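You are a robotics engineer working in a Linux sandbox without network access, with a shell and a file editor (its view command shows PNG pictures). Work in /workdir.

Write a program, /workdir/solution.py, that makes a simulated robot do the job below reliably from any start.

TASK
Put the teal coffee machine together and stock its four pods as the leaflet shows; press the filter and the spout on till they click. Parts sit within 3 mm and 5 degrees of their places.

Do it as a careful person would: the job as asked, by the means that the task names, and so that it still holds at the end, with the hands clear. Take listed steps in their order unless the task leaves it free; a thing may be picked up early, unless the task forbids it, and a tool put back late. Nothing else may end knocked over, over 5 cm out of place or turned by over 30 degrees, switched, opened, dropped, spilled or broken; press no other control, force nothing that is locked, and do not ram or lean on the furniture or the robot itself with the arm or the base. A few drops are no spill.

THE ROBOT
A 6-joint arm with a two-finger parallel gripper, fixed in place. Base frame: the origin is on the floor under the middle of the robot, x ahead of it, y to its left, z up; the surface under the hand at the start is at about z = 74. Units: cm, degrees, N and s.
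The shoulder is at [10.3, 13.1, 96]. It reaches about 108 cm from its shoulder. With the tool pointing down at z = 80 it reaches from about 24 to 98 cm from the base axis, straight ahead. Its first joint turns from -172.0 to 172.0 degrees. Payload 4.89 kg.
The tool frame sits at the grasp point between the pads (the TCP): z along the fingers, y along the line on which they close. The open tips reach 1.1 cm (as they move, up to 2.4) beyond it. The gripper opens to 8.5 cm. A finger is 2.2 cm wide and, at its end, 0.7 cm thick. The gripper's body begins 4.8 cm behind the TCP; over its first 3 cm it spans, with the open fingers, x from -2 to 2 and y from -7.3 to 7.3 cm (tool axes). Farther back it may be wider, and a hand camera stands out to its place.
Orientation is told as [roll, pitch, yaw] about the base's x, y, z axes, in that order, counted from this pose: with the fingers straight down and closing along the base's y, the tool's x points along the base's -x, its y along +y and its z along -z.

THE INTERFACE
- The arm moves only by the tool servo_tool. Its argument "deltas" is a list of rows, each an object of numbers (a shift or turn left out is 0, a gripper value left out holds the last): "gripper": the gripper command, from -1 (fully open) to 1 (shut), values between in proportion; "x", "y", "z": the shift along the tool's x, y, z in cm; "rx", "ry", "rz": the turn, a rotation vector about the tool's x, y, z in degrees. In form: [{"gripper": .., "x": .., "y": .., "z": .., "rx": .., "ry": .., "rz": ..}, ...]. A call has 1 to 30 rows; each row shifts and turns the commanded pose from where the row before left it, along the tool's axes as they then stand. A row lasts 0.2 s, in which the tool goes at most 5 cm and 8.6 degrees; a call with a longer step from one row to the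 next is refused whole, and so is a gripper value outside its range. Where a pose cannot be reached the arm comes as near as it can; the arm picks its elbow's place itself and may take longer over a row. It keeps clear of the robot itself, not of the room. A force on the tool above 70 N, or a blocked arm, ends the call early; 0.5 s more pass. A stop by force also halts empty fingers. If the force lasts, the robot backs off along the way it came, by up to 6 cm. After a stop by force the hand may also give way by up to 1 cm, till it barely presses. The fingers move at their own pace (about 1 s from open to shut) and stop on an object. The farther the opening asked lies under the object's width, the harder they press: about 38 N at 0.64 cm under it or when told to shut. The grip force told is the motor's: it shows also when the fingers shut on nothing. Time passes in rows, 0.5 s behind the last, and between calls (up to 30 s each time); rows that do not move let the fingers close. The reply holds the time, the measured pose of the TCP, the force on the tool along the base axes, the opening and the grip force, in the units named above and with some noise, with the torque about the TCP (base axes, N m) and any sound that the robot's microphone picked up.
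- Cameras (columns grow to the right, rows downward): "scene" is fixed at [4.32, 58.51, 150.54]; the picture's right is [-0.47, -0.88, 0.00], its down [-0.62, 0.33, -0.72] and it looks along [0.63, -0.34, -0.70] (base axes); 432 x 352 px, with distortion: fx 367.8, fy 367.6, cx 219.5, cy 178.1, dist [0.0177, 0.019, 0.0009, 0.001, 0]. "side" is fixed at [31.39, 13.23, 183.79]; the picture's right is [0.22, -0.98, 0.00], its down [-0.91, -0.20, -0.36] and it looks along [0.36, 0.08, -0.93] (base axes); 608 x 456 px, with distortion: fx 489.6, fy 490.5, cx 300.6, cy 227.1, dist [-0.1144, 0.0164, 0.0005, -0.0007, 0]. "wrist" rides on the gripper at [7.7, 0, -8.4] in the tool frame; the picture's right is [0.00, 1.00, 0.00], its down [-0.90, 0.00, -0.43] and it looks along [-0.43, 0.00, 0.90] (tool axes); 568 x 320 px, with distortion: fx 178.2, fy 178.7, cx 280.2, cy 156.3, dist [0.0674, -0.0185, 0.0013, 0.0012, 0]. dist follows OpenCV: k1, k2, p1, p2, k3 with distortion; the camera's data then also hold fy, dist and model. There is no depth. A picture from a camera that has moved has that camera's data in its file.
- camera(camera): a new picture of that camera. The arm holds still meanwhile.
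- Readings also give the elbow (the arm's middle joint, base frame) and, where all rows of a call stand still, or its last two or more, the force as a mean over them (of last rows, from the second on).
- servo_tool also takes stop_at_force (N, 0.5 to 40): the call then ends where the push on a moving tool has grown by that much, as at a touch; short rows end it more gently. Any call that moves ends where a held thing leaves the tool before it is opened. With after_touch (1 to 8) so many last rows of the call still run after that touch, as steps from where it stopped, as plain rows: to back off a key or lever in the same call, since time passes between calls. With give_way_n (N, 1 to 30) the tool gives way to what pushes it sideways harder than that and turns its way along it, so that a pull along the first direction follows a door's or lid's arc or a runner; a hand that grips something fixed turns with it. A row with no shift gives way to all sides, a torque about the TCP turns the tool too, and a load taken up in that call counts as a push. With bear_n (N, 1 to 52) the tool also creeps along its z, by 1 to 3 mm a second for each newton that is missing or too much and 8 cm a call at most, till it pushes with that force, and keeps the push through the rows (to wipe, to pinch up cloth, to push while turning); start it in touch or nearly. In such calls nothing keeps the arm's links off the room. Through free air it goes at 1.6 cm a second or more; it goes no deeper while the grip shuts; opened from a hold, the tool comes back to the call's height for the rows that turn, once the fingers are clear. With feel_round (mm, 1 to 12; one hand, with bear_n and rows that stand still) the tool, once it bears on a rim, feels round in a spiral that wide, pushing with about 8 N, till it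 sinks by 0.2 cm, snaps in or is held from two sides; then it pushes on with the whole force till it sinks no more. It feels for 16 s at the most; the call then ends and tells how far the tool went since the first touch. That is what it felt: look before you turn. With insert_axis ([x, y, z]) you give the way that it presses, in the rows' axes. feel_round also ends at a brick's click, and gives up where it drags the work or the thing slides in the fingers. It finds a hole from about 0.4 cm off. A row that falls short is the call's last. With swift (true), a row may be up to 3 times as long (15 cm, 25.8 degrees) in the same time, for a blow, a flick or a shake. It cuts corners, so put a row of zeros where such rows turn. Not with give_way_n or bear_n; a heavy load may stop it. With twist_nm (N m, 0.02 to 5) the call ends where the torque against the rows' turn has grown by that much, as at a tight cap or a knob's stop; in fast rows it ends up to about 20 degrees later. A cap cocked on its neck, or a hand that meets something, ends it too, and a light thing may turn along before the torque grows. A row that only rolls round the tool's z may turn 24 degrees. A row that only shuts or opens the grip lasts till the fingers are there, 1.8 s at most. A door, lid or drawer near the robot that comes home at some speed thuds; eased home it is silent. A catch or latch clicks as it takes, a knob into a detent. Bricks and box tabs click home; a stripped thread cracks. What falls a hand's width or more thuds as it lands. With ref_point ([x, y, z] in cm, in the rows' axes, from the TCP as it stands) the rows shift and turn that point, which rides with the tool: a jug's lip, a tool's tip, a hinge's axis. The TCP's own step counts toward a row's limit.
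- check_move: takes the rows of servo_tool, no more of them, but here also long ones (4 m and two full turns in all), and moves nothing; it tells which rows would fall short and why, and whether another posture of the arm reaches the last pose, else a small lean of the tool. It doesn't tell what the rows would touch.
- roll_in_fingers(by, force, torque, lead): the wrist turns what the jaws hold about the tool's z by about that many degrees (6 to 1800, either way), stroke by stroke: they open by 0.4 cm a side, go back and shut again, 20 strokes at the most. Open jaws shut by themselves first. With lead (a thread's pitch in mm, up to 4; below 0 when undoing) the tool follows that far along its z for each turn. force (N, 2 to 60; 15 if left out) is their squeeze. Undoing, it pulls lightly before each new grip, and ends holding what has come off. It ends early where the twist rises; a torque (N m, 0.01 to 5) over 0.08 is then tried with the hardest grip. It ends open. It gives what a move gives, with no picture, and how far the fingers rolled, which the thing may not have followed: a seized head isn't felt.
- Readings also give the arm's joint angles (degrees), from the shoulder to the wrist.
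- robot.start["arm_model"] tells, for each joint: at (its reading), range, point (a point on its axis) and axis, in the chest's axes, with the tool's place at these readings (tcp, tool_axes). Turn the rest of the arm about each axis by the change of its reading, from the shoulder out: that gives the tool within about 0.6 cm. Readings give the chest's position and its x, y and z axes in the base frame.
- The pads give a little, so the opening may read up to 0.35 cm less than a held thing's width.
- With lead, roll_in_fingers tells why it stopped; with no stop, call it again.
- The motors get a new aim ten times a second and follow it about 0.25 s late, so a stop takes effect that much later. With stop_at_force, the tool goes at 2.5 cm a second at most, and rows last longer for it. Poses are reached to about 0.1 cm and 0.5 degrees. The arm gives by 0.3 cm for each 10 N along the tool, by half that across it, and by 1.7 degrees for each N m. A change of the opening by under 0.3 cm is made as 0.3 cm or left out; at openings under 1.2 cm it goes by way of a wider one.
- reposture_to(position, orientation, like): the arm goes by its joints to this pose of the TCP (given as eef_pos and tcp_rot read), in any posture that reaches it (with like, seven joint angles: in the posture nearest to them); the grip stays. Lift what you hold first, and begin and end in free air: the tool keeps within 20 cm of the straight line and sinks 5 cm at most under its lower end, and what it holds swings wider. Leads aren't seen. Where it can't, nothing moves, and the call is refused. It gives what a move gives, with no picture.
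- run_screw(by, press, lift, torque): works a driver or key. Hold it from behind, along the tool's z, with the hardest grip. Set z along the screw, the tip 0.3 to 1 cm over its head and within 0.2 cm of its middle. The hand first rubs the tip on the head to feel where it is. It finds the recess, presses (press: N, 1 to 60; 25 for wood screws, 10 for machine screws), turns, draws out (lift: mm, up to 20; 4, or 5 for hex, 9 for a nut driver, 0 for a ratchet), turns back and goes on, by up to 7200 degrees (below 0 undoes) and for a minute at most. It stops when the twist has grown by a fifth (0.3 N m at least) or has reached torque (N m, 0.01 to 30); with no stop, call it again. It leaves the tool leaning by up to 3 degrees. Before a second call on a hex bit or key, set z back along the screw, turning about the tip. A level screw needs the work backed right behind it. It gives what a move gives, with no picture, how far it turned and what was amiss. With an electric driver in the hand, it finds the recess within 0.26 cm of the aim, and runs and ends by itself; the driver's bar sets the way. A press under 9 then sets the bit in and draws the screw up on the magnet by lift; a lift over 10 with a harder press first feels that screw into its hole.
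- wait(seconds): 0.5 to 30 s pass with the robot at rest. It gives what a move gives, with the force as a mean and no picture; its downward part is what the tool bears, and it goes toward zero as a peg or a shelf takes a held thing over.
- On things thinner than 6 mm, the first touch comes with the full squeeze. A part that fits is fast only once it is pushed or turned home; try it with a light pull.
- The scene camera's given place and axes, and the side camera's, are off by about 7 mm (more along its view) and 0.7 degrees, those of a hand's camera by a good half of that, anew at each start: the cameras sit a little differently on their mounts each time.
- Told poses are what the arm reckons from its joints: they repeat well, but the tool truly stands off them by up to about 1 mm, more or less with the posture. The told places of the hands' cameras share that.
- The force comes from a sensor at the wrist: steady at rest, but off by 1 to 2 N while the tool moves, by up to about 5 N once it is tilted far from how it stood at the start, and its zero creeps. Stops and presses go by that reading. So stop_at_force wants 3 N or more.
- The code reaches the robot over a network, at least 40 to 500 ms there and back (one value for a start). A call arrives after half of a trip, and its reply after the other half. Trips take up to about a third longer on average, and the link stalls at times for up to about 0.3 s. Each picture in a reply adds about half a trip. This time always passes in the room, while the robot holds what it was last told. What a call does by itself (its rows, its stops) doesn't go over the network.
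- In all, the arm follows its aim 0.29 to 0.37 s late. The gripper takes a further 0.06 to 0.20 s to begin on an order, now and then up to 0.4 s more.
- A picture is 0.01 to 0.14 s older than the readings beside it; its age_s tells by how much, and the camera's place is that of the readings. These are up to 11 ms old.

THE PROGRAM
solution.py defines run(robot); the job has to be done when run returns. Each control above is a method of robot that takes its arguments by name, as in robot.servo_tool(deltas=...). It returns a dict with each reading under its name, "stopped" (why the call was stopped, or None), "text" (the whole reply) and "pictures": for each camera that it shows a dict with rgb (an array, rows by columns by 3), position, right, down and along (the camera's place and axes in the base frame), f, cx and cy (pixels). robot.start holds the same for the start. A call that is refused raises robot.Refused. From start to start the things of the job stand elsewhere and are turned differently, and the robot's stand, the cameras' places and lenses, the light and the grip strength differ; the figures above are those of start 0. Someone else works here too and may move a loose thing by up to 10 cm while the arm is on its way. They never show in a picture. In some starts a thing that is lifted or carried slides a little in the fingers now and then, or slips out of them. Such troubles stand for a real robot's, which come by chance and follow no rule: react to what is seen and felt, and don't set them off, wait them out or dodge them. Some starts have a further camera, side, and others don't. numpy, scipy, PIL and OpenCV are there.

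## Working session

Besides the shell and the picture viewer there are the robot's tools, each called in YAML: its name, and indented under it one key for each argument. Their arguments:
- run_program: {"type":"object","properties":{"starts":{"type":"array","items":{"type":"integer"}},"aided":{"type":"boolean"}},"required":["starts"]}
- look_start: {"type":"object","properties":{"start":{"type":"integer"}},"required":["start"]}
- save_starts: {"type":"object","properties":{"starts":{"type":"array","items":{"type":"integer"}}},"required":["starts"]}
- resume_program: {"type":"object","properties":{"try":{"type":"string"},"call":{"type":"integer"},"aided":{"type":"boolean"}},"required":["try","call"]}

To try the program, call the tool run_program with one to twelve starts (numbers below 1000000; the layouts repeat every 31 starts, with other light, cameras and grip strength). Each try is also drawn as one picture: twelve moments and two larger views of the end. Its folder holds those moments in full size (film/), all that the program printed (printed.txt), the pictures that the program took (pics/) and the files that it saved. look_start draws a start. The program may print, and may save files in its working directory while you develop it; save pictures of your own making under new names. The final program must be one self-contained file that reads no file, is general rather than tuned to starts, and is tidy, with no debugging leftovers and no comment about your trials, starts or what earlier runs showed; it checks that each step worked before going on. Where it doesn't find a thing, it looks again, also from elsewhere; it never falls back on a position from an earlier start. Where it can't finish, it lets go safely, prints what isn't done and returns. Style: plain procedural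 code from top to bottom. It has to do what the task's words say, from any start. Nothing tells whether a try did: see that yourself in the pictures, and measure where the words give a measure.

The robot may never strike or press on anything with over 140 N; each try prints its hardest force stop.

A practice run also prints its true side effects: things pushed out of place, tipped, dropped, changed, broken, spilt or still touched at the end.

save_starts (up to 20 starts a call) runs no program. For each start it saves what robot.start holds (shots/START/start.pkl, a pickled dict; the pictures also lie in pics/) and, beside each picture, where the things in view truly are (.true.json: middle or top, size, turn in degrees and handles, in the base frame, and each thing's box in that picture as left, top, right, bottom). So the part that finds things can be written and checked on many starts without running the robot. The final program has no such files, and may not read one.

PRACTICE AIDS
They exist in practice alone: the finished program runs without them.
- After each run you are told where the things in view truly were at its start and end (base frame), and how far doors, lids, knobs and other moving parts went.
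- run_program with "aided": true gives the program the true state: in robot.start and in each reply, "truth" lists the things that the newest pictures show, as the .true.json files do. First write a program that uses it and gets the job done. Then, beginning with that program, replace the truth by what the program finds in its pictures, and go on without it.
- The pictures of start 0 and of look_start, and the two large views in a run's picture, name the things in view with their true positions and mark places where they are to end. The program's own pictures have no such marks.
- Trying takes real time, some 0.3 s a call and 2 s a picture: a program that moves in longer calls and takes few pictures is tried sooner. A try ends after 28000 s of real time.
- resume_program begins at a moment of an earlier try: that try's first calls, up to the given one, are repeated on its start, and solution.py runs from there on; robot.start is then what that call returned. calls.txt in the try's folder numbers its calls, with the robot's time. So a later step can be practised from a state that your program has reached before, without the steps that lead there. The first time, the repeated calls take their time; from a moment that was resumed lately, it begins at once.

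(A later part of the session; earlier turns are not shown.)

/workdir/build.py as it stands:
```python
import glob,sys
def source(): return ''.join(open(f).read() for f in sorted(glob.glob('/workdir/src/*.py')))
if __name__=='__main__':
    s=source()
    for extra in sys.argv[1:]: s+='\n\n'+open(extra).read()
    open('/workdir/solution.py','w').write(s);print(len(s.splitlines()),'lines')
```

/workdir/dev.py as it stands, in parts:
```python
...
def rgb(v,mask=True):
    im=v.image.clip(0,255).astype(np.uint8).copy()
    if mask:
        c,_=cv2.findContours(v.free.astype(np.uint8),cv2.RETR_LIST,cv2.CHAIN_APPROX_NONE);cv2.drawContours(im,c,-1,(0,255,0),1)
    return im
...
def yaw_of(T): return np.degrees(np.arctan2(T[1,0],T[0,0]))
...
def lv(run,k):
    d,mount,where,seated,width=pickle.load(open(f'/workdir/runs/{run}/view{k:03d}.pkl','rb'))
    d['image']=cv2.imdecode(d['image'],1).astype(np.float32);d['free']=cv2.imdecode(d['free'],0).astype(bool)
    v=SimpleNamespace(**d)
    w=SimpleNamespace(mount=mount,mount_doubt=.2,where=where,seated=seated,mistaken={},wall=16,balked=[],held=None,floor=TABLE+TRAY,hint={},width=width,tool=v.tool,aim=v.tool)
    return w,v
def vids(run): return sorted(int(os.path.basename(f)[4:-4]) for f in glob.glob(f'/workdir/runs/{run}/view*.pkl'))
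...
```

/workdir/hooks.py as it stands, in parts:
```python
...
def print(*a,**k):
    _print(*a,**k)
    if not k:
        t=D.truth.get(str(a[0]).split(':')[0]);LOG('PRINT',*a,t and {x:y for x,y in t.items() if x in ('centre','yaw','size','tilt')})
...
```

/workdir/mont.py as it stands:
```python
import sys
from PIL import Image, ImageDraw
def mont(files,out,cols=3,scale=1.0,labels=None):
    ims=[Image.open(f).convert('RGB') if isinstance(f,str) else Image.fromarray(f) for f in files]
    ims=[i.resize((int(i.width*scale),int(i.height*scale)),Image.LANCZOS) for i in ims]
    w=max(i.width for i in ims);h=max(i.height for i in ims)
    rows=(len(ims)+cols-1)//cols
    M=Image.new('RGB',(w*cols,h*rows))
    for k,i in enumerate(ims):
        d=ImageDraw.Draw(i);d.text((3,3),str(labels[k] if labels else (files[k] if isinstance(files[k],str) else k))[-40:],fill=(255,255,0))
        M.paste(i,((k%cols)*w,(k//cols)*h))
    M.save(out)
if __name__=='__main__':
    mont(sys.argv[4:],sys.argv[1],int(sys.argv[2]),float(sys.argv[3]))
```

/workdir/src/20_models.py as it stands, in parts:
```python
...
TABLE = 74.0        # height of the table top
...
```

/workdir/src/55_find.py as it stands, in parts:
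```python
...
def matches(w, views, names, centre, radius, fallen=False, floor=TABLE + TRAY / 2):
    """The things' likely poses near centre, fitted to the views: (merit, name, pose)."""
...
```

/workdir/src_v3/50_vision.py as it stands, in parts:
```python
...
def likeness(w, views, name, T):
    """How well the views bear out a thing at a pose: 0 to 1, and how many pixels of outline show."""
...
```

run_program:
  starts: [347,372,373,374,375,376,377,378,379,380,381,382]
  aided: true

```text
start 347: the program ran to its end; ended at 1296 s after 473 calls; force stops 0; side effects: none; picture: runs/019_start347/film.png
truly, at the start (base frame, cm): teal coffee machine middle [58.8, -34.9, 82.5], turned -10.0 degrees; drip tray middle [47.8, -11.0, 75.5], turned -86.0 degrees; red float middle [43.0, -2.6, 75.8], turned -140.0 degrees; cup grid middle [46.8, 5.2, 75.2], turned -86.0 degrees; grey pod box middle [66.7, 7.0, 78.4], turned -86.0 degrees; grey box lid middle [67.2, -1.5, 75.5], turned -86.0 degrees; frother jug middle [56.7, 6.4, 78.1], turned -86.0 degrees; frother whisk middle [55.2, -3.2, 77.5], turned 86.0 degrees; round frother lid middle [67.2, -9.9, 75.6], turned 13.0 degrees; clear water tank middle [70.8, -75.0, 81.4], turned -80.0 degrees; black tank lid middle [58.5, -77.2, 75.5], turned -80.0 degrees; brew unit middle [69.3, -62.4, 77.7], turned -7.0 degrees; teal machine hood middle [56.8, -62.8, 76.9], turned -80.0 degrees; gold coffee pod middle [48.9, -73.3, 75.8], turned -80.0 degrees; purple coffee pod middle [46.8, -61.4, 75.8], turned -80.0 degrees; green coffee pod middle [50.0, -79.3, 75.8], turned -80.0 degrees
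truly, at the end (base frame, cm): teal coffee machine middle [58.8, -34.9, 82.5], turned -10.0 degrees; drip tray middle [67.5, -43.3, 77.3], turned -10.0 degrees; red float middle [67.5, -43.3, 78.0], turned -89.0 degrees; cup grid middle [67.5, -43.3, 78.6], turned -10.0 degrees; grey pod box middle [49.7, -27.1, 80.2], turned 170.0 degrees; grey box lid middle [49.8, -27.1, 84.7], turned -10.0 degrees; frother jug middle [58.2, -41.1, 79.9], turned -168.0 degrees; frother whisk middle [58.3, -41.1, 79.7], turned 81.0 degrees; round frother lid middle [58.2, -41.1, 84.3], turned -78.0 degrees; clear water tank middle [59.4, -28.9, 83.2], turned 170.0 degrees; black tank lid middle [59.4, -28.9, 90.7], turned 170.0 degrees; brew unit middle [69.7, -30.6, 89.8], turned -9.0 degrees; teal machine hood middle [69.6, -30.7, 92.7], turned 170.0 degrees; gold coffee pod middle [46.5, -36.4, 77.6], turned -150.0 degrees; purple coffee pod middle [51.4, -37.2, 77.6], turned -89.0 degrees; green coffee pod middle [45.6, -41.3, 77.6], turned -180.0 degrees
The machine is put together and stocked.

start 372: the program ran to its end; ended at 3120 s after 1116 calls; force stops 0; side effects: none; picture: runs/019_start372/film.png
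truly, at the start (base frame, cm): teal coffee machine middle [71.4, 16.7, 82.5], turned 130.0 degrees; drip tray middle [50.1, 27.0, 75.5], turned -45.0 degrees; red float middle [40.5, 50.0, 75.4], turned 172.0 degrees; cup grid middle [40.9, 34.9, 75.3], turned -96.0 degrees; grey pod box middle [52.3, 53.0, 78.4], turned -45.0 degrees; grey box lid middle [58.3, 47.0, 75.5], turned -45.0 degrees; frother jug middle [45.3, 46.0, 78.1], turned -45.0 degrees; frother whisk middle [52.3, 37.1, 77.5], turned -18.0 degrees; round frother lid middle [64.6, 41.5, 75.6], turned -45.0 degrees; clear water tank middle [107.8, -3.2, 81.4], turned -45.0 degrees; black tank lid middle [97.8, -8.7, 75.5], turned 55.0 degrees; brew unit middle [96.2, 9.2, 77.7], turned -45.0 degrees; teal machine hood middle [89.3, -1.2, 76.9], turned -45.0 degrees; gold coffee pod middle [99.6, 0.7, 75.8], turned -134.0 degrees; purple coffee pod middle [88.5, -14.6, 75.8], turned 165.0 degrees; green coffee pod middle [93.2, -18.7, 75.8], turned -45.0 degrees
truly, at the end (base frame, cm): teal coffee machine middle [71.4, 16.7, 82.5], turned 130.0 degrees; drip tray middle [70.2, 28.8, 77.3], turned -50.0 degrees; red float middle [70.1, 28.9, 78.0], turned 29.0 degrees; cup grid middle [70.2, 28.9, 78.6], turned -50.0 degrees; grey pod box middle [73.2, 4.9, 80.2], turned -50.0 degrees; grey box lid middle [73.2, 5.0, 84.7], turned 130.0 degrees; frother jug middle [75.9, 21.1, 79.9], turned 13.0 degrees; frother whisk middle [75.9, 21.1, 79.7], turned 113.0 degrees; round frother lid middle [76.0, 21.1, 84.3], turned 80.0 degrees; clear water tank middle [67.1, 12.4, 83.2], turned -50.0 degrees; black tank lid middle [67.0, 12.4, 90.7], turned 130.0 degrees; brew unit middle [60.3, 20.5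, 89.8], turned 130.0 degrees; teal machine hood middle [71.4, 19.8, 85.8], turned -62.0 degrees; gold coffee pod middle [99.6, 0.7, 75.8], turned -134.0 degrees; purple coffee pod middle [88.5, -14.6, 75.8], turned 165.0 degrees; green coffee pod middle [93.2, -18.7, 75.8], turned -45.0 degrees
hood: the hood slipped out of the fingers; trying again
hood: the hood was not found; trying again
hood: the hood was not found; trying again
hood: the hood was not found; trying again
hood: the hood was not found; trying again
hood: the hood was not found; trying again
hood: the hood was not found; trying again
hood: the hood was not found; trying again
hood: the hood was not found; trying again
hood: the hood was not found; trying again
hood: the hood was not found; trying again
hood: the hood was not found; trying again
Giving up: the hood could not be put in
Not done: hood, spout, red pod, green pod, purple pod, gold pod

start 373: the program ran to its end; ended at 1189 s after 454 calls; force stops 0; side effects: none; picture: runs/019_start373/film.png
truly, at the start (base frame, cm): teal coffee machine middle [70.5, 15.7, 82.5], turned 34.0 degrees; drip tray middle [50.1, 27.0, 75.5], turned -45.0 degrees; red float middle [34.4, 44.0, 75.4], turned 104.0 degrees; cup grid middle [46.4, 35.8, 75.2], turned -136.0 degrees; grey pod box middle [52.3, 53.0, 78.4], turned -45.0 degrees; grey box lid middle [58.3, 47.0, 75.5], turned -45.0 degrees; frother jug middle [45.3, 46.0, 78.1], turned -45.0 degrees; frother whisk middle [52.0, 42.1, 77.5], turned 154.0 degrees; round frother lid middle [66.2, 42.6, 75.6], turned -151.0 degrees; clear water tank middle [112.1, -5.9, 81.4], turned -48.0 degrees; black tank lid middle [101.0, -12.3, 75.5], turned 15.0 degrees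; brew unit middle [101.0, 7.0, 77.7], turned -48.0 degrees; teal machine hood middle [93.7, -3.0, 76.9], turned -48.0 degrees; gold coffee pod middle [92.6, -16.2, 75.8], turned -48.0 degrees; purple coffee pod middle [84.5, -7.2, 75.8], turned -48.0 degrees; green coffee pod middle [96.7, -20.7, 75.8], turned -48.0 degrees
truly, at the end (base frame, cm): teal coffee machine middle [70.5, 15.7, 82.5], turned 34.0 degrees; drip tray middle [82.6, 15.8, 77.3], turned 34.0 degrees; red float middle [82.5, 15.8, 78.0], turned 169.0 degrees; cup grid middle [82.7, 15.8, 78.6], turned -146.0 degrees; grey pod box middle [58.6, 15.0, 80.2], turned 35.0 degrees; grey box lid middle [58.6, 14.9, 84.7], turned 35.0 degrees; frother jug middle [74.4, 10.8, 79.9], turned -73.0 degrees; frother whisk middle [74.3, 10.8, 79.7], turned -91.0 degrees; round frother lid middle [74.4, 10.8, 84.3], turned -45.0 degrees; clear water tank middle [66.7, 20.4, 83.2], turned 34.0 degrees; black tank lid middle [66.7, 20.3, 90.7], turned 34.0 degrees; brew unit middle [75.3, 26.3, 89.8], turned -145.0 degrees; teal machine hood middle [75.4, 26.3, 92.7], turned -145.0 degrees; gold coffee pod middle [62.7, 6.1, 77.6], turned 17.0 degrees; purple coffee pod middle [66.7, 8.9, 77.6], turned -59.0 degrees; green coffee pod middle [65.5, 1.9, 77.6], turned -42.0 degrees
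The machine is put together and stocked.

start 374: the program ran to its end; ended at 1371 s after 505 calls; force stops 0; side effects: none; picture: runs/019_start374/film.png
truly, at the start (base frame, cm): teal coffee machine middle [73.4, 23.1, 82.5], turned -44.0 degrees; drip tray middle [47.6, 36.8, 75.5], turned -43.0 degrees; red float middle [49.0, 52.4, 75.8], turned -36.0 degrees; cup grid middle [35.8, 48.0, 75.2], turned -43.0 degrees; grey pod box middle [49.2, 62.9, 78.4], turned -43.0 degrees; grey box lid middle [55.4, 57.1, 75.5], turned -43.0 degrees; frother jug middle [42.3, 55.7, 78.1], turned -43.0 degrees; frother whisk middle [44.7, 47.1, 77.5], turned -145.0 degrees; round frother lid middle [61.7, 51.7, 75.6], turned -43.0 degrees; clear water tank middle [111.9, 5.9, 81.4], turned -31.0 degrees; black tank lid middle [105.5, -4.8, 75.5], turned -31.0 degrees; brew unit middle [97.5, 15.1, 77.7], turned -31.0 degrees; teal machine hood middle [93.4, 3.3, 76.9], turned -31.0 degrees; gold coffee pod middle [96.5, -16.5, 75.4], turned 89.0 degrees; purple coffee pod middle [85.8, -3.3, 75.8], turned -31.0 degrees; green coffee pod middle [102.9, 4.9, 75.8], turned 51.0 degrees
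truly, at the end (base frame, cm): teal coffee machine middle [78.5, 26.2, 82.5], turned -38.0 degrees; drip tray middle [82.3, 14.7, 77.3], turned -38.0 degrees; red float middle [82.3, 14.8, 78.0], turned -118.0 degrees; cup grid middle [82.3, 14.7, 78.6], turned -38.0 degrees; grey pod box middle [74.2, 37.3, 80.2], turned -38.0 degrees; grey box lid middle [74.2, 37.2, 84.7], turned -38.0 degrees; frother jug middle [75.2, 21.0, 79.9], turned -150.0 degrees; frother whisk middle [75.2, 20.9, 79.7], turned 178.0 degrees; round frother lid middle [75.1, 20.9, 84.3], turned -81.0 degrees; clear water tank middle [81.8, 31.2, 83.2], turned -38.0 degrees; black tank lid middle [81.8, 31.3, 90.7], turned -38.0 degrees; brew unit middle [90.2, 24.9, 89.8], turned -37.0 degrees; teal machine hood middle [90.1, 25.0, 92.7], turned -37.0 degrees; gold coffee pod middle [67.0, 30.6, 77.6], turned -98.0 degrees; purple coffee pod middle [71.0, 27.7, 77.6], turned -144.0 degrees; green coffee pod middle [64.0, 26.8, 77.6], turned 163.0 degrees
tank lid: the tank lid slipped out of the fingers; trying again
hood: the hood slipped out of the fingers; trying again
The machine is put together and stocked.

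start 375: the program ran to its end; ended at 1205 s after 442 calls; force stops 0; side effects: none; picture: runs/019_start375/film.png
truly, at the start (base frame, cm): teal coffee machine middle [64.7, 28.6, 82.5], turned -47.0 degrees; drip tray middle [43.0, 41.2, 75.5], turned -45.0 degrees; red float middle [38.4, 69.5, 75.4], turned -132.0 degrees; cup grid middle [31.5, 50.4, 75.3], turned 31.0 degrees; grey pod box middle [45.3, 67.2, 78.4], turned -45.0 degrees; grey box lid middle [51.3, 61.2, 75.5], turned -45.0 degrees; frother jug middle [38.2, 60.1, 78.1], turned -45.0 degrees; frother whisk middle [40.9, 52.3, 77.5], turned -21.0 degrees; round frother lid middle [57.5, 55.6, 75.6], turned -45.0 degrees; clear water tank middle [105.3, 13.2, 81.4], turned -37.0 degrees; black tank lid middle [97.8, 3.2, 75.5], turned -37.0 degrees; brew unit middle [92.1, 23.9, 77.7], turned -37.0 degrees; teal machine hood middle [89.2, 12.0, 76.9], turned 47.0 degrees; gold coffee pod middle [88.1, -0.5, 75.8], turned -37.0 degrees; purple coffee pod middle [87.3, -11.5, 75.4], turned 153.0 degrees; green coffee pod middle [93.0, -4.2, 75.8], turned -37.0 degrees
truly, at the end (base frame, cm): teal coffee machine middle [64.7, 28.6, 82.5], turned -47.0 degrees; drip tray middle [66.7, 16.6, 77.3], turned -47.0 degrees; red float middle [66.7, 16.7, 78.0], turned 121.0 degrees; cup grid middle [66.6, 16.6, 78.6], turned -47.0 degrees; grey pod box middle [62.2, 40.2, 80.2], turned -47.0 degrees; grey box lid middle [62.1, 40.3, 84.7], turned -47.0 degrees; frother jug middle [60.6, 24.0, 79.9], turned -167.0 degrees; frother whisk middle [60.7, 24.0, 79.7], turned -69.0 degrees; round frother lid middle [60.6, 24.0, 84.3], turned -91.0 degrees; clear water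 tank middle [68.7, 33.1, 83.2], turned -46.0 degrees; black tank lid middle [68.8, 33.1, 90.7], turned -46.0 degrees; brew unit middle [76.0, 25.4, 89.8], turned 133.0 degrees; teal machine hood middle [76.0, 25.5, 92.7], turned 133.0 degrees; gold coffee pod middle [54.0, 34.9, 77.6], turned 36.0 degrees; purple coffee pod middle [57.4, 31.2, 77.6], turned -88.0 degrees; green coffee pod middle [50.4, 31.4, 77.6], turned -159.0 degrees
The machine is put together and stocked.

start 376: the program ran to its end; ended at 1252 s after 468 calls; force stops 0; side effects: none; picture: runs/019_start376/film.png
truly, at the start (base frame, cm): teal coffee machine middle [70.7, 21.1, 82.5], turned -42.0 degrees; drip tray middle [44.5, 35.1, 75.5], turned -49.0 degrees; red float middle [51.9, 46.8, 75.8], turned -143.0 degrees; cup grid middle [33.7, 47.3, 75.2], turned -49.0 degrees; grey pod box middle [48.4, 60.9, 78.4], turned -49.0 degrees; grey box lid middle [54.0, 54.6, 75.5], turned -49.0 degrees; frother jug middle [40.9, 54.3, 78.1], turned -49.0 degrees; frother whisk middle [37.8, 40.2, 77.5], turned -29.0 degrees; round frother lid middle [59.9, 48.7, 75.6], turned -49.0 degrees; clear water tank middle [112.1, 6.8, 81.4], turned -36.0 degrees; black tank lid middle [104.4, 0.3, 75.5], turned -135.0 degrees; brew unit middle [98.7, 17.2, 77.7], turned -36.0 degrees; teal machine hood middle [93.5, 5.9, 76.9], turned -36.0 degrees; gold coffee pod middle [95.2, -7.2, 75.8], turned -36.0 degrees; purple coffee pod middle [85.4, -0.1, 75.8], turned -36.0 degrees; green coffee pod middle [100.1, -10.8, 75.8], turned -36.0 degrees
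truly, at the end (base frame, cm): teal coffee machine middle [70.7, 21.0, 82.5], turned -42.0 degrees; drip tray middle [73.4, 9.2, 77.3], turned -42.0 degrees; red float middle [73.4, 9.2, 78.0], turned -21.0 degrees; cup grid middle [73.3, 9.2, 78.6], turned -42.0 degrees; grey pod box middle [67.3, 32.4, 80.2], turned -42.0 degrees; grey box lid middle [67.3, 32.4, 84.7], turned -43.0 degrees; frother jug middle [66.8, 16.1, 79.9], turned -164.0 degrees; frother whisk middle [66.9, 16.2, 79.7], turned 124.0 degrees; round frother lid middle [66.9, 16.1, 84.3], turned -91.0 degrees; clear water tank middle [74.4, 25.8, 83.2], turned -42.0 degrees; black tank lid middle [74.3, 25.8, 90.7], turned -42.0 degrees; brew unit middle [82.1, 18.8, 89.8], turned -42.0 degrees; teal machine hood middle [82.0, 18.7, 92.7], turned -43.0 degrees; gold coffee pod middle [59.5, 26.6, 77.6], turned 63.0 degrees; purple coffee pod middle [63.1, 23.1, 77.6], turned -137.0 degrees; green coffee pod middle [56.0, 22.8, 77.6], turned -147.0 degrees
gold pod: the gold pod slipped out of the fingers; trying again
The machine is put together and stocked.

start 377: the program ran to its end; ended at 1180 s after 445 calls; force stops 0; side effects: none; picture: runs/019_start377/film.png
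truly, at the start (base frame, cm): teal coffee machine middle [78.2, 31.3, 82.5], turned -41.0 degrees; drip tray middle [51.2, 36.5, 75.5], turned -39.0 degrees; red float middle [53.4, 45.9, 75.8], turned -129.0 degrees; cup grid middle [44.4, 43.7, 75.2], turned 127.0 degrees; grey pod box middle [50.7, 62.7, 78.4], turned -39.0 degrees; grey box lid middle [57.3, 57.3, 75.5], turned -39.0 degrees; frother jug middle [46.3, 54.4, 78.1], turned -23.0 degrees; frother whisk middle [37.2, 48.2, 77.5], turned -56.0 degrees; round frother lid middle [64.0, 52.5, 75.6], turned -39.0 degrees; clear water tank middle [111.4, 5.1, 81.4], turned -43.0 degrees; black tank lid middle [102.9, -4.1, 75.5], turned -43.0 degrees; brew unit middle [99.3, 17.0, 77.7], turned -43.0 degrees; teal machine hood middle [95.5, 3.8, 76.9], turned -42.0 degrees; gold coffee pod middle [93.0, -6.8, 75.8], turned -43.0 degrees; purple coffee pod middle [92.8, 13.3, 75.8], turned 46.0 degrees; green coffee pod middle [86.9, 6.6, 75.8], turned 172.0 degrees
truly, at the end (base frame, cm): teal coffee machine middle [78.2, 31.3, 82.5], turned -41.0 degrees; drip tray middle [81.3, 19.6, 77.3], turned -41.0 degrees; red float middle [81.2, 19.5, 78.0], turned -52.0 degrees; cup grid middle [81.3, 19.6, 78.6], turned 139.0 degrees; grey pod box middle [74.5, 42.7, 80.2], turned -41.0 degrees; grey box lid middle [74.5, 42.6, 84.7], turned -41.0 degrees; frother jug middle [74.4, 26.3, 79.9], turned -138.0 degrees; frother whisk middle [74.4, 26.3, 79.7], turned -97.0 degrees; round frother lid middle [74.4, 26.4, 84.3], turned 85.0 degrees; clear water tank middle [81.7, 36.1, 83.2], turned -41.0 degrees; black tank lid middle [81.7, 36.0, 90.7], turned -41.0 degrees; brew unit middle [89.7, 29.3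, 89.8], turned -41.0 degrees; teal machine hood middle [89.7, 29.2, 92.7], turned -41.0 degrees; gold coffee pod middle [66.9, 36.4, 77.6], turned 6.0 degrees; purple coffee pod middle [70.7, 33.3, 77.6], turned -176.0 degrees; green coffee pod middle [63.5, 32.8, 77.6], turned 176.0 degrees
The machine is put together and stocked.

start 378: the program ran to its end; ended at 1459 s after 499 calls; force stops 0; side effects: none; picture: runs/019_start378/film.png
truly, at the start (base frame, cm): teal coffee machine middle [58.8, -34.9, 82.5], turned -10.0 degrees; drip tray middle [47.8, -11.0, 75.5], turned -86.0 degrees; red float middle [43.0, -2.6, 75.8], turned -140.0 degrees; cup grid middle [46.8, 5.2, 75.2], turned -86.0 degrees; grey pod box middle [66.7, 7.0, 78.4], turned -86.0 degrees; grey box lid middle [67.2, -1.5, 75.5], turned -86.0 degrees; frother jug middle [56.7, 6.4, 78.1], turned -86.0 degrees; frother whisk middle [55.2, -3.2, 77.5], turned 86.0 degrees; round frother lid middle [67.2, -9.9, 75.6], turned 13.0 degrees; clear water tank middle [70.8, -75.0, 81.4], turned -80.0 degrees; black tank lid middle [58.5, -77.2, 75.5], turned -80.0 degrees; brew unit middle [69.3, -62.4, 77.7], turned -7.0 degrees; teal machine hood middle [56.8, -62.8, 76.9], turned -80.0 degrees; gold coffee pod middle [48.9, -73.3, 75.8], turned -80.0 degrees; purple coffee pod middle [46.8, -61.4, 75.8], turned -80.0 degrees; green coffee pod middle [50.0, -79.3, 75.8], turned -80.0 degrees
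truly, at the end (base frame, cm): teal coffee machine middle [58.8, -35.0, 82.5], turned -10.0 degrees; drip tray middle [67.4, -43.5, 77.3], turned -10.0 degrees; red float middle [67.4, -43.5, 78.0], turned -120.0 degrees; cup grid middle [67.4, -43.5, 78.6], turned -10.0 degrees; grey pod box middle [49.8, -27.1, 80.2], turned -9.0 degrees; grey box lid middle [49.7, -27.2, 84.7], turned -9.0 degrees; frother jug middle [58.2, -41.2, 79.9], turned -173.0 degrees; frother whisk middle [58.1, -41.2, 79.7], turned 75.0 degrees; round frother lid middle [58.1, -41.2, 84.3], turned 3.0 degrees; clear water tank middle [59.4, -29.0, 83.2], turned 170.0 degrees; black tank lid middle [59.4, -29.1, 90.7], turned -10.0 degrees; brew unit middle [69.6, -30.8, 89.8], turned -10.0 degrees; teal machine hood middle [69.7, -30.9, 92.7], turned 170.0 degrees; gold coffee pod middle [46.3, -36.4, 77.6], turned 15.0 degrees; purple coffee pod middle [51.3, -37.2, 77.6], turned 166.0 degrees; green coffee pod middle [45.5, -41.2, 77.6], turned 60.0 degrees
The machine is put together and stocked.

start 379: the program ran to its end; ended at 26 s after 12 calls; force stops 0; side effects: none; picture: runs/019_start379/film.png
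truly, at the start (base frame, cm): teal coffee machine middle [58.6, -37.6, 82.5], turned -89.0 degrees; drip tray middle [49.2, -16.2, 75.5], turned -88.0 degrees; red float middle [43.8, 7.4, 74.8], turned 20.0 degrees; cup grid middle [48.7, 0.1, 75.2], turned -88.0 degrees; grey pod box middle [68.7, 1.2, 78.4], turned -88.0 degrees; grey box lid middle [68.9, -7.3, 75.5], turned -88.0 degrees; frother jug middle [58.7, 0.9, 78.1], turned -88.0 degrees; frother whisk middle [55.0, -8.2, 77.5], turned 145.0 degrees; round frother lid middle [69.7, -15.6, 75.6], turned -88.0 degrees; clear water tank middle [74.0, -81.0, 81.4], turned -88.0 degrees; black tank lid middle [61.5, -81.4, 75.5], turned -88.0 degrees; brew unit middle [73.9, -64.0, 77.7], turned -88.0 degrees; teal machine hood middle [61.8, -66.9, 76.9], turned -88.0 degrees; gold coffee pod middle [52.5, -76.3, 75.8], turned -88.0 degrees; purple coffee pod middle [52.1, -64.1, 75.8], turned -88.0 degrees; green coffee pod middle [52.8, -82.4, 75.8], turned -88.0 degrees
truly, at the end (base frame, cm): teal coffee machine middle [58.6, -37.6, 82.5], turned -89.0 degrees; drip tray middle [49.2, -16.2, 75.5], turned -88.0 degrees; red float middle [43.8, 7.4, 74.8], turned 20.0 degrees; cup grid middle [48.7, 0.1, 75.2], turned -88.0 degrees; grey pod box middle [68.7, 1.2, 78.4], turned -88.0 degrees; grey box lid middle [68.9, -7.3, 75.5], turned -88.0 degrees; frother jug middle [58.7, 0.9, 78.1], turned -88.0 degrees; frother whisk middle [55.0, -8.2, 77.5], turned 145.0 degrees; round frother lid middle [69.7, -15.6, 75.6], turned -88.0 degrees; clear water tank middle [74.0, -81.0, 81.4], turned -88.0 degrees; black tank lid middle [61.5, -81.4, 75.5], turned -88.0 degrees; brew unit middle [73.9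, -64.0, 77.7], turned -88.0 degrees; teal machine hood middle [61.8, -66.9, 76.9], turned -88.0 degrees; gold coffee pod middle [52.5, -76.3, 75.8], turned -88.0 degrees; purple coffee pod middle [52.1, -64.1, 75.8], turned -88.0 degrees; green coffee pod middle [52.8, -82.4, 75.8], turned -88.0 degrees
Giving up: the machine and its leaflet were not both found
Not done: drip tray, jug, pod box, float, whisk, cup grid, round lid, box lid, tank, filter, tank lid, brew unit, hood, spout, red pod, green pod, purple pod, gold pod

start 380: the program ran to its end; ended at 1181 s after 452 calls; force stops 0; side effects: none; picture: runs/019_start380/film.png
truly, at the start (base frame, cm): teal coffee machine middle [68.5, 20.5, 82.5], turned 49.0 degrees; drip tray middle [53.6, 37.6, 75.5], turned -45.0 degrees; red float middle [32.5, 49.5, 75.4], turned 97.0 degrees; cup grid middle [42.1, 49.1, 75.2], turned -45.0 degrees; grey pod box middle [55.9, 63.6, 78.4], turned -45.0 degrees; grey box lid middle [61.9, 57.6, 75.5], turned -45.0 degrees; frother jug middle [48.8, 56.6, 78.1], turned -45.0 degrees; frother whisk middle [50.2, 47.4, 77.5], turned 112.0 degrees; round frother lid middle [68.1, 52.1, 75.6], turned -45.0 degrees; clear water tank middle [113.2, 4.7, 81.4], turned -43.0 degrees; black tank lid middle [104.7, -4.5, 75.5], turned -43.0 degrees; brew unit middle [101.1, 16.7, 77.7], turned -43.0 degrees; teal machine hood middle [94.6, 6.0, 76.9], turned -43.0 degrees; gold coffee pod middle [97.7, -2.3, 75.8], turned -124.0 degrees; purple coffee pod middle [85.8, 1.2, 75.8], turned -43.0 degrees; green coffee pod middle [99.1, -11.3, 75.8], turned -43.0 degrees
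truly, at the end (base frame, cm): teal coffee machine middle [68.5, 20.5, 82.5], turned 49.0 degrees; drip tray middle [80.2, 23.5, 77.3], turned 49.0 degrees; red float middle [80.3, 23.5, 78.0], turned -50.0 degrees; cup grid middle [80.2, 23.6, 78.6], turned 49.0 degrees; grey pod box middle [57.1, 16.9, 80.2], turned -131.0 degrees; grey box lid middle [57.2, 16.9, 84.7], turned -131.0 degrees; frother jug middle [73.5, 16.7, 79.9], turned -73.0 degrees; frother whisk middle [73.5, 16.6, 79.7], turned 146.0 degrees; round frother lid middle [73.5, 16.7, 84.3], turned 78.0 degrees; clear water tank middle [63.6, 24.0, 83.2], turned 49.0 degrees; black tank lid middle [63.6, 24.1, 90.7], turned -131.0 degrees; brew unit middle [70.6, 31.9, 89.8], turned -130.0 degrees; teal machine hood middle [70.6, 32.0, 92.7], turned -131.0 degrees; gold coffee pod middle [63.2, 9.1, 77.6], turned 105.0 degrees; purple coffee pod middle [66.6, 13.0, 77.6], turned -9.0 degrees; green coffee pod middle [67.1, 5.9, 77.6], turned -144.0 degrees
The machine is put together and stocked.

start 381: the program ran to its end; ended at 1219 s after 468 calls; force stops 0; side effects: none; picture: runs/019_start381/film.png
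truly, at the start (base frame, cm): teal coffee machine middle [76.3, 14.1, 82.5], turned -38.0 degrees; drip tray middle [51.6, 23.9, 75.5], turned -44.0 degrees; red float middle [43.8, 31.6, 75.8], turned 150.0 degrees; cup grid middle [39.9, 35.1, 75.2], turned -44.0 degrees; grey pod box middle [53.3, 49.9, 78.4], turned -44.0 degrees; grey box lid middle [59.5, 44.1, 75.5], turned -44.0 degrees; frother jug middle [46.4, 42.7, 78.1], turned -44.0 degrees; frother whisk middle [49.8, 35.7, 77.5], turned -66.0 degrees; round frother lid middle [65.8, 38.7, 75.6], turned -44.0 degrees; clear water tank middle [109.0, -4.7, 81.4], turned 126.0 degrees; black tank lid middle [102.5, -15.6, 75.5], turned -45.0 degrees; brew unit middle [102.0, 2.4, 77.7], turned -86.0 degrees; teal machine hood middle [92.8, -4.7, 76.9], turned -45.0 degrees; gold coffee pod middle [92.4, -17.9, 75.8], turned -45.0 degrees; purple coffee pod middle [83.8, -9.3, 75.8], turned -45.0 degrees; green coffee pod middle [100.9, -26.1, 75.4], turned 101.0 degrees
truly, at the end (base frame, cm): teal coffee machine middle [76.3, 14.1, 82.5], turned -38.0 degrees; drip tray middle [79.8, 2.5, 77.3], turned -38.0 degrees; red float middle [79.8, 2.6, 78.0], turned 82.0 degrees; cup grid middle [79.9, 2.5, 78.6], turned -39.0 degrees; grey pod box middle [72.2, 25.3, 80.2], turned -38.0 degrees; grey box lid middle [72.2, 25.3, 84.7], turned -38.0 degrees; frother jug middle [72.9, 9.0, 79.9], turned -157.0 degrees; frother whisk middle [72.9, 9.0, 79.7], turned -105.0 degrees; round frother lid middle [72.9, 8.9, 84.3], turned 83.0 degrees; clear water tank middle [79.7, 19.1, 83.2], turned 141.0 degrees; black tank lid middle [79.6, 19.1, 90.7], turned -38.0 degrees; brew unit middle [87.9,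 12.5, 89.8], turned -39.0 degrees; teal machine hood middle [87.8, 12.5, 92.7], turned 142.0 degrees; gold coffee pod middle [64.8, 18.7, 77.6], turned 52.0 degrees; purple coffee pod middle [68.7, 15.6, 77.6], turned -158.0 degrees; green coffee pod middle [61.6, 14.8, 77.6], turned 19.0 degrees
brew unit: the brew unit slipped out of the fingers; trying again
The machine is put together and stocked.

start 382: the program ran to its end; ended at 1411 s after 541 calls; force stops 0; side effects: none; picture: runs/019_start382/film.png
truly, at the start (base frame, cm): teal coffee machine middle [66.2, 26.7, 82.5], turned -44.0 degrees; drip tray middle [44.8, 36.9, 75.5], turned -45.0 degrees; red float middle [37.7, 39.4, 75.8], turned -148.0 degrees; cup grid middle [33.2, 48.3, 75.2], turned -45.0 degrees; grey pod box middle [46.8, 62.9, 78.4], turned -45.0 degrees; grey box lid middle [52.9, 57.0, 75.5], turned -45.0 degrees; frother jug middle [39.8, 55.8, 78.1], turned -45.0 degrees; frother whisk middle [41.2, 47.1, 77.5], turned 119.0 degrees; round frother lid middle [59.2, 51.5, 75.6], turned -45.0 degrees; clear water tank middle [104.3, 7.4, 81.4], turned -45.0 degrees; black tank lid middle [95.5, -1.4, 75.5], turned -45.0 degrees; brew unit middle [92.6, 19.8, 77.7], turned -45.0 degrees; teal machine hood middle [85.8, 9.4, 76.9], turned -45.0 degrees; gold coffee pod middle [85.4, -5.2, 75.8], turned -98.0 degrees; purple coffee pod middle [76.8, 4.8, 75.8], turned -45.0 degrees; green coffee pod middle [95.4, 12.7, 75.8], turned 107.0 degrees
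truly, at the end (base frame, cm): teal coffee machine middle [66.2, 26.8, 82.5], turned -45.0 degrees; drip tray middle [68.5, 15.0, 77.3], turned -45.0 degrees; red float middle [68.6, 15.0, 78.0], turned -176.0 degrees; cup grid middle [68.5, 14.9, 78.6], turned -44.0 degrees; grey pod box middle [63.3, 38.2, 80.2], turned -45.0 degrees; grey box lid middle [63.3, 38.2, 84.7], turned -46.0 degrees; frother jug middle [62.2, 22.1, 79.9], turned -163.0 degrees; frother whisk middle [62.2, 22.0, 79.7], turned 75.0 degrees; round frother lid middle [62.2, 22.0, 84.3], turned -89.0 degrees; clear water tank middle [70.1, 31.4, 83.2], turned 135.0 degrees; black tank lid middle [70.1, 31.3, 90.7], turned 135.0 degrees; brew unit middle [77.5, 24.0, 89.8], turned -45.0 degrees; teal machine hood middle [77.6, 24.0, 92.7], turned -45.0 degrees; gold coffee pod middle [55.2, 32.6, 77.6], turned 157.0 degrees; purple coffee pod middle [58.8, 29.2, 77.6], turned 90.0 degrees; green coffee pod middle [51.8, 29.1, 77.6], turned 78.0 degrees
tank: there is no way to the place of the tank; trying again
tank: the tank is no longer where it was; trying again
spout: the spout is no longer where it was; trying again
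spout: there is no way to the spout; trying again
The machine is put together and stocked.
```

```bash
cd /workdir; cat runs/019_start379/log.txt; ls runs/019_start379 runs/019_start379/pics | head -60; cat dev.py; cat vw.py
```

```text
[11] PRINT Giving up: the machine and its leaflet were not both found None
[12] PRINT Not done: drip tray, jug, pod box, float, whisk, cup grid, round lid, box lid, tank, filter, tank lid, brew unit, hood, spout, red pod, green pod, purple pod, gold pod None
[12] END [] real 30 cpu 4
runs/019_start379:
calls.txt
film
film.png
log.txt
pics
printed.txt
solution.py
view003.pkl
view005.pkl
view007.pkl
view009.pkl
view011.pkl

runs/019_start379/pics:
000_scene.json
000_scene.png
000_side.json
000_side.png
000_wrist.json
000_wrist.png
003_wrist.json
003_wrist.png
006_wrist.json
006_wrist.png
008_wrist.json
008_wrist.png
011_wrist.json
011_wrist.png
013_wrist.json
013_wrist.png
import pickle,sys,time,glob,json,os
sys.path.insert(0,'/workdir')
from build import source
exec(compile(source(),'prog','exec'))
from mont import mont
import util
NAMES={'teal coffee machine':'machine','drip tray':'drip tray','red float':'float','cup grid':'cup grid','grey pod box':'pod box','grey box lid':'box lid','frother jug':'jug','frother whisk':'whisk','round frother lid':'round lid','clear water tank':'tank','black tank lid':'tank lid','brew unit':'brew unit','teal machine hood':'hood','gold coffee pod':'gold pod','purple coffee pod':'purple pod','green coffee pod':'green pod'}
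def true_where(s):
    return {NAMES[k]:pose([*t['centre'][:2],t['foot_top_z'][0]],turn(Z,t['yaw'])) for k,t in util.truth(s%31).items()}
def load_views(path):
    mount,log=pickle.load(open(path,'rb'))
    w=SimpleNamespace(mount=mount,mount_doubt=.5,where={},held=None,floor=TABLE+TRAY,seated={},hint={})
    V=[]
    for p,w.tool,w.width in log: V.append(view_from(w,p))
    w.aim=w.tool
    return w,V
def rgb(v,mask=True):
    im=v.image.clip(0,255).astype(np.uint8).copy()
    if mask:
        c,_=cv2.findContours(v.free.astype(np.uint8),cv2.RETR_LIST,cv2.CHAIN_APPROX_NONE);cv2.drawContours(im,c,-1,(0,255,0),1)
    return im
def shot_view(s,c):
    p=util.load_pic(f'/workdir/shots/{s}/pics/000_{c}')
    T=pose(p['position'],Rotation.from_matrix(np.array([p['right'],p['down'],p['along']]).T).as_matrix())
    w=SimpleNamespace(mount=np.eye(4),tool=T,width=8.5,mount_doubt=.5,where={},held=None,floor=TABLE+TRAY,seated={},hint={})
    if c=='wrist':
        w.mount=pose([7.68,0,-8.46],np.array([[0,1,0],[-.9028,0,-.4301],[-.4301,0,.9028]]).T);w.tool=T@inverse(w.mount)
        return w,view_from(w,p)
    w.mount=pose([0,0,100]);w.tool=T@inverse(w.mount)
    return w,view_from(w,p)
SHOTS=sorted(int(os.path.basename(d)) for d in glob.glob('/workdir/shots/*'))
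def draw(w,v,where,im=None,scale=1,col=(255,255,0)):
    im=cv2.resize(rgb(v,False),None,fx=scale,fy=scale,interpolation=cv2.INTER_CUBIC) if im is None else im
    for n,T in where.items():
        p=edge_profiles(w,v,n,T,1)
        if p is None: continue
        for u in (project(w,v,p.points)[0]+.5)*scale-.5: cv2.circle(im,tuple(int(q*16) for q in u),9,col,-1,cv2.LINE_AA,4)
    return im
def yaw_of(T): return np.degrees(np.arctan2(T[1,0],T[0,0]))
np.set_printoptions(suppress=True,linewidth=220,precision=2)
def crop(w,v,p,cm=7,px=220,gamma=.75,where=None):
    u=project(w,v,np.array([p]))[0][0];size=cm*v.lens[0,0]/apply(inverse(v.tool@w.mount),p)[2];k=px/2/size
    A=np.array([[k,0,px/2-k*u[0]],[0,k,px/2-k*u[1]]],float)
    im=cv2.warpAffine((255*(v.image.clip(0,255)/255)**gamma).astype(np.uint8),A,(px,px),flags=cv2.INTER_CUBIC)
    for n,T in (where or {}).items():
        e=edge_profiles(w,v,n,T,1)
        if e:
            for q in project(w,v,e.points)[0]@A[:,:2].T+A[:,2]: cv2.circle(im,tuple(int(a*16) for a in q),10,(255,255,0),-1,cv2.LINE_AA,4)
    return im
def lv(run,k):
    d,mount,where,seated,width=pickle.load(open(f'/workdir/runs/{run}/view{k:03d}.pkl','rb'))
    d['image']=cv2.imdecode(d['image'],1).astype(np.float32);d['free']=cv2.imdecode(d['free'],0).astype(bool)
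    v=SimpleNamespace(**d)
    w=SimpleNamespace(mount=mount,mount_doubt=.2,where=where,seated=seated,mistaken={},wall=16,balked=[],held=None,floor=TABLE+TRAY,hint={},width=width,tool=v.tool,aim=v.tool)
    return w,v
def vids(run): return sorted(int(os.path.basename(f)[4:-4]) for f in glob.glob(f'/workdir/runs/{run}/view*.pkl'))
def lstate(run,k):
    w=SimpleNamespace(**pickle.load(open(f'/workdir/runs/{run}/state{k:03d}.pkl','rb')))
    if w.held: w.held=SimpleNamespace(**w.held)
    w.wall=getattr(w,'wall',16)
    return w
exec(open('/workdir/dev.py').read())
# usage: vw.py run name cm id id ...  (overlay = state after the last id)
run,name,cm=sys.argv[1:4];ids=list(map(int,sys.argv[4:]))
allv=vids(run)
if len(ids)==2 and ids[1]-ids[0]>3: ids=[i for i in allv if ids[0]<=i<=ids[1]]
nxt=[i for i in allv if i>ids[-1]];w=lv(run,nxt[0] if nxt else ids[-1])[0]
if name not in w.where: w=lv(run,ids[-1])[0]
ims=[]
for i in ids:
    _,v=lv(run,i);T=v.load.get(name,w.where.get(name))
    ims.append(crop(w,v,apply(T,MODELS[name].centre),float(cm),300,.7,{name:T}))
mont(ims,'v/a.png',min(4,len(ims)),labels=[str(i) for i in ids])
```

View /workdir/runs/019_start372/film.png

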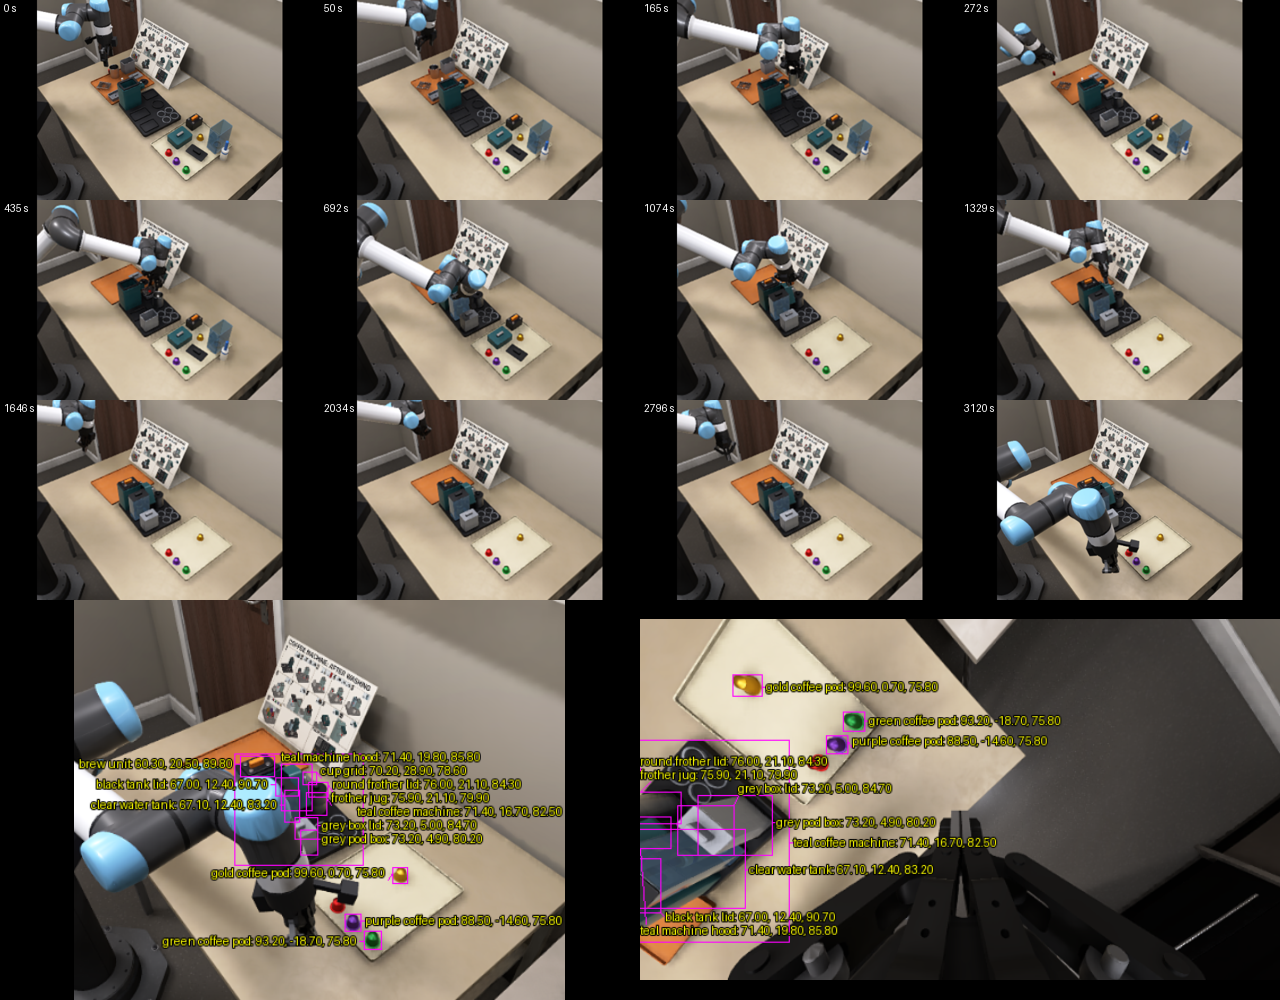

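```bash
cd /workdir && export OMP_NUM_THREADS=1; grep -n "===== hood" -A25 runs/019_start372/log.txt | cut -c1-260 | head -50; cat > e50.py <<'E'
exec(open('/workdir/dev.py').read())
run='019_start379'
ims=[rgb(lv(run,i)[1],False) for i in vids(run)]
ims.append(cv2.imread(f'runs/{run}/pics/000_scene.png')[:,:,::-1].copy())
ims[-1]=cv2.resize(ims[-1],(568,320))
mont(ims,'v/a.png',2)
w,_=lv(run,11);print(w.where.keys())
V=[lv(run,i)[1] for i in vids(run)]
for n in ('machine','leaflet'):
    w.where={}
    for m,_,T in matches(w,V,[n],(55,0),70,floor=TABLE): print(n,round(m,3),T[:3,3],yaw_of(T),likeness(w,V,n,T))
E
python3 e50.py; cat runs/019_start379/calls.txt | cut -c1-200
```

```text
144:[312] ===== hood clock 821.9 real 869
145-[314]   confirm True [  0.7  346.51] moved [-0.11  0.07 -0.12] z 74.3 err [-0.12  0.06 -0.05] yaw 0.0
146-[314]   plan {'direct': True} cost 1.4 width 1.38 skew 0 tcp [ 0.   -0.6   6.77] pick tilt 0 put tilt 0 cpu 1.2
147-[317]   confirm True [  0.71 365.71] moved [ 0.04 -0.02  0.08] z 74.38 err [-0.08  0.03  0.03] yaw -0.0
148-[322]   picked w 1.4 held-plan [-0.03  0.06 -0.02  0.09 -0.04  0.28] err [-0.05  0.08  0.04] yaw -0.1
149-[324]     14 stop_at=9 F [1.3, 0.0, -0.1] M [0.03, 0.2, 0.0] w 0.0 at [-6.4  -3.58  5.27] | stopped in row 3: the held thing left the tool
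150-[324] PRINT hood: the hood slipped out of the fingers; trying again {'centre': [71.5, 19.9, 85.8], 'size': [8.0, 10.4, 5.1], 'yaw': -62.0, 'tilt': 85}
151-[327]   machine True [-0.03 -0.02 -0.02 -0.09  0.09 -0.11] [   0.61 1644.37] err [-0.07  0.04  0.02] yaw -0.1
152:[327] ===== hood clock 858.0 real 901
153-[327]   search hood [ 67.68  18.32 102.26] {}
154-[397]   search -> hood False [0. 0. 0.] tilt 0.0 None
155-[397] PRINT hood: the hood was not found; trying again {'centre': [71.4, 19.8, 85.8], 'size': [8.0, 10.4, 5.1], 'yaw': -63.0, 'tilt': 85}
156-[400]   machine True [-0.05 -0.01 -0.01 -0.08 -0.01 -0.02] [   0.65 1940.44] err [-0.04  0.    0.01] yaw -0.1
157:[400] ===== hood clock 1059.0 real 1116
158-[400]   search hood [ 67.68  18.32 102.26] {}
159-[471]   search -> hood False [0. 0. 0.] tilt 0.0 None
160-[471] PRINT hood: the hood was not found; trying again {'centre': [71.4, 19.8, 85.8], 'size': [8.0, 10.4, 5.1], 'yaw': -63.0, 'tilt': 85}
161-[474]   machine True [ 0.04  0.03  0.   -0.06 -0.   -0.03] [   0.64 1934.71] err [-0.09  0.01  0.02] yaw -0.2
162:[474] ===== hood clock 1270.5 real 1355
163-[474]   search hood [ 67.68  18.32 102.26] {}
164-[545]   search -> hood False [0. 0. 0.] tilt 0.0 None
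165-[545] PRINT hood: the hood was not found; trying again {'centre': [71.4, 19.8, 85.8], 'size': [8.0, 10.4, 5.1], 'yaw': -62.0, 'tilt': 85}
166-[548]   machine True [-0.02 -0.02 -0.02 -0.05 -0.01 -0.04] [   0.65 1942.77] err [-0.06  0.   -0.  ] yaw -0.2
167:[548] ===== hood clock 1484.4 real 1570
168-[548]   search hood [ 67.68  18.32 102.26] {}
169-[612]   search -> hood False [0. 0. 0.] tilt 0.0 None
170-[612] PRINT hood: the hood was not found; trying again {'centre': [71.4, 19.8, 85.8], 'size': [8.0, 10.4, 5.1], 'yaw': -62.0, 'tilt': 85}
171-[615]   machine True [ 0.03 -0.01  0.01 -0.05 -0.01  0.04] [   0.66 1945.38] err [-0.07  0.02  0.01] yaw -0.2
172:[615] ===== hood clock 1674.7 real 1781
173-[615]   search hood [ 67.68  18.32 102.26] {}
174-[692]   search -> hood False [0. 0. 0.] tilt 0.0 None
175-[692] PRINT hood: the hood was not found; trying again {'centre': [71.4, 19.8, 85.8], 'size': [8.0, 10.4, 5.1], 'yaw': -62.0, 'tilt': 84}
176-[695]   machine True [-0.04 -0.03 -0.   -0.05 -0.   -0.02] [   0.66 1931.89] err [-0.03  0.01  0.01] yaw -0.2
177:[695] ===== hood clock 1903.3 real 2028
178-[695]   search hood [ 67.68  18.32 102.26] {}
179-[759]   search -> hood False [0. 0. 0.] tilt 0.0 None
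180-[759] PRINT hood: the hood was not found; trying again {'centre': [71.4, 19.8, 85.8], 'size': [8.0, 10.4, 5.1], 'yaw': -62.0, 'tilt': 84}
181-[762]   machine True [ 0.03  0.02 -0.02 -0.03 -0.01 -0.01] [   0.65 1935.62] err [-0.06  0.02 -0.01] yaw -0.2
182:[762] ===== hood clock 2093.3 real 2221
183-[762]   search hood [ 67.68  18.32 102.26] {}
184-[826]   search -> hood False [0. 0. 0.] tilt 0.0 None
185-[826] PRINT hood: the hood was not found; trying again {'centre': [71.4, 19.8, 85.8], 'size': [8.0, 10.4, 5.1], 'yaw': -62.0, 'tilt': 84}
186-[829]   machine True [ 0.03 -0.    0.03 -0.03 -0.    0.03] [   0.65 1936.69] err [-0.09  0.04  0.01] yaw -0.2
187:[829] ===== hood clock 2283.6 real 2385
188-[829]   search hood [ 67.68  18.32 102.26] {}
189-[893]   search -> hood False [0. 0. 0.] tilt 0.0 None
190-[893] PRINT hood: the hood was not found; trying again {'centre': [71.4, 19.8, 85.8], 'size': [8.0, 10.4, 5.1], 'yaw': -62.0, 'tilt': 84}
191-[896]   machine True [-0.04  0.02 -0.01 -0.01  0.01 -0.05] [   0.64 1935.13] err [-0.08 -0.01 -0.  ] yaw -0.2
192:[896] ===== hood clock 2477.1 real 2545
193-[896]   search hood [ 67.68  18.32 102.26] {}
dict_keys(['machine'])
machine 0.313 [ 58.74 -37.83  74.38] -88.08334966792917 (np.float64(0.5305337872546622), np.float64(6866.084084930315))
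machine 0.061 [ 59.12 -45.15  74.2 ] -87.14520332854799 (np.float64(0.1779796961590396), np.float64(5937.176740872175))
machine 0.047 [ 64.5  -58.63  74.06] 111.67447718990499 (np.float64(0.1378626788937215), np.float64(3301.462525006803))
leaflet 0.186 [ 84.88 -13.17  87.56] -90.67756451057562 (np.float64(0.44359338452966723), np.float64(2618.1113061297556))
leaflet 0.157 [ 85.78 -13.44  87.35] -90.67471172165037 (np.float64(0.41363323999662666), np.float64(2604.324952310352))
leaflet 0.097 [106.13 -21.9   87.01] 90.11886433046587 (np.float64(0.29126142210768874), np.float64(1024.356711458595))
1 1.5 s servo_tool
2 4.5 s servo_tool
3 4.7 s camera
4 8.6 s servo_tool
5 8.7 s camera
6 12.6 s servo_tool
7 12.7 s camera
8 16.8 s servo_tool
9 17.0 s camera
10 20.9 s servo_tool
11 21.0 s camera
12 26.3 s servo_tool
```

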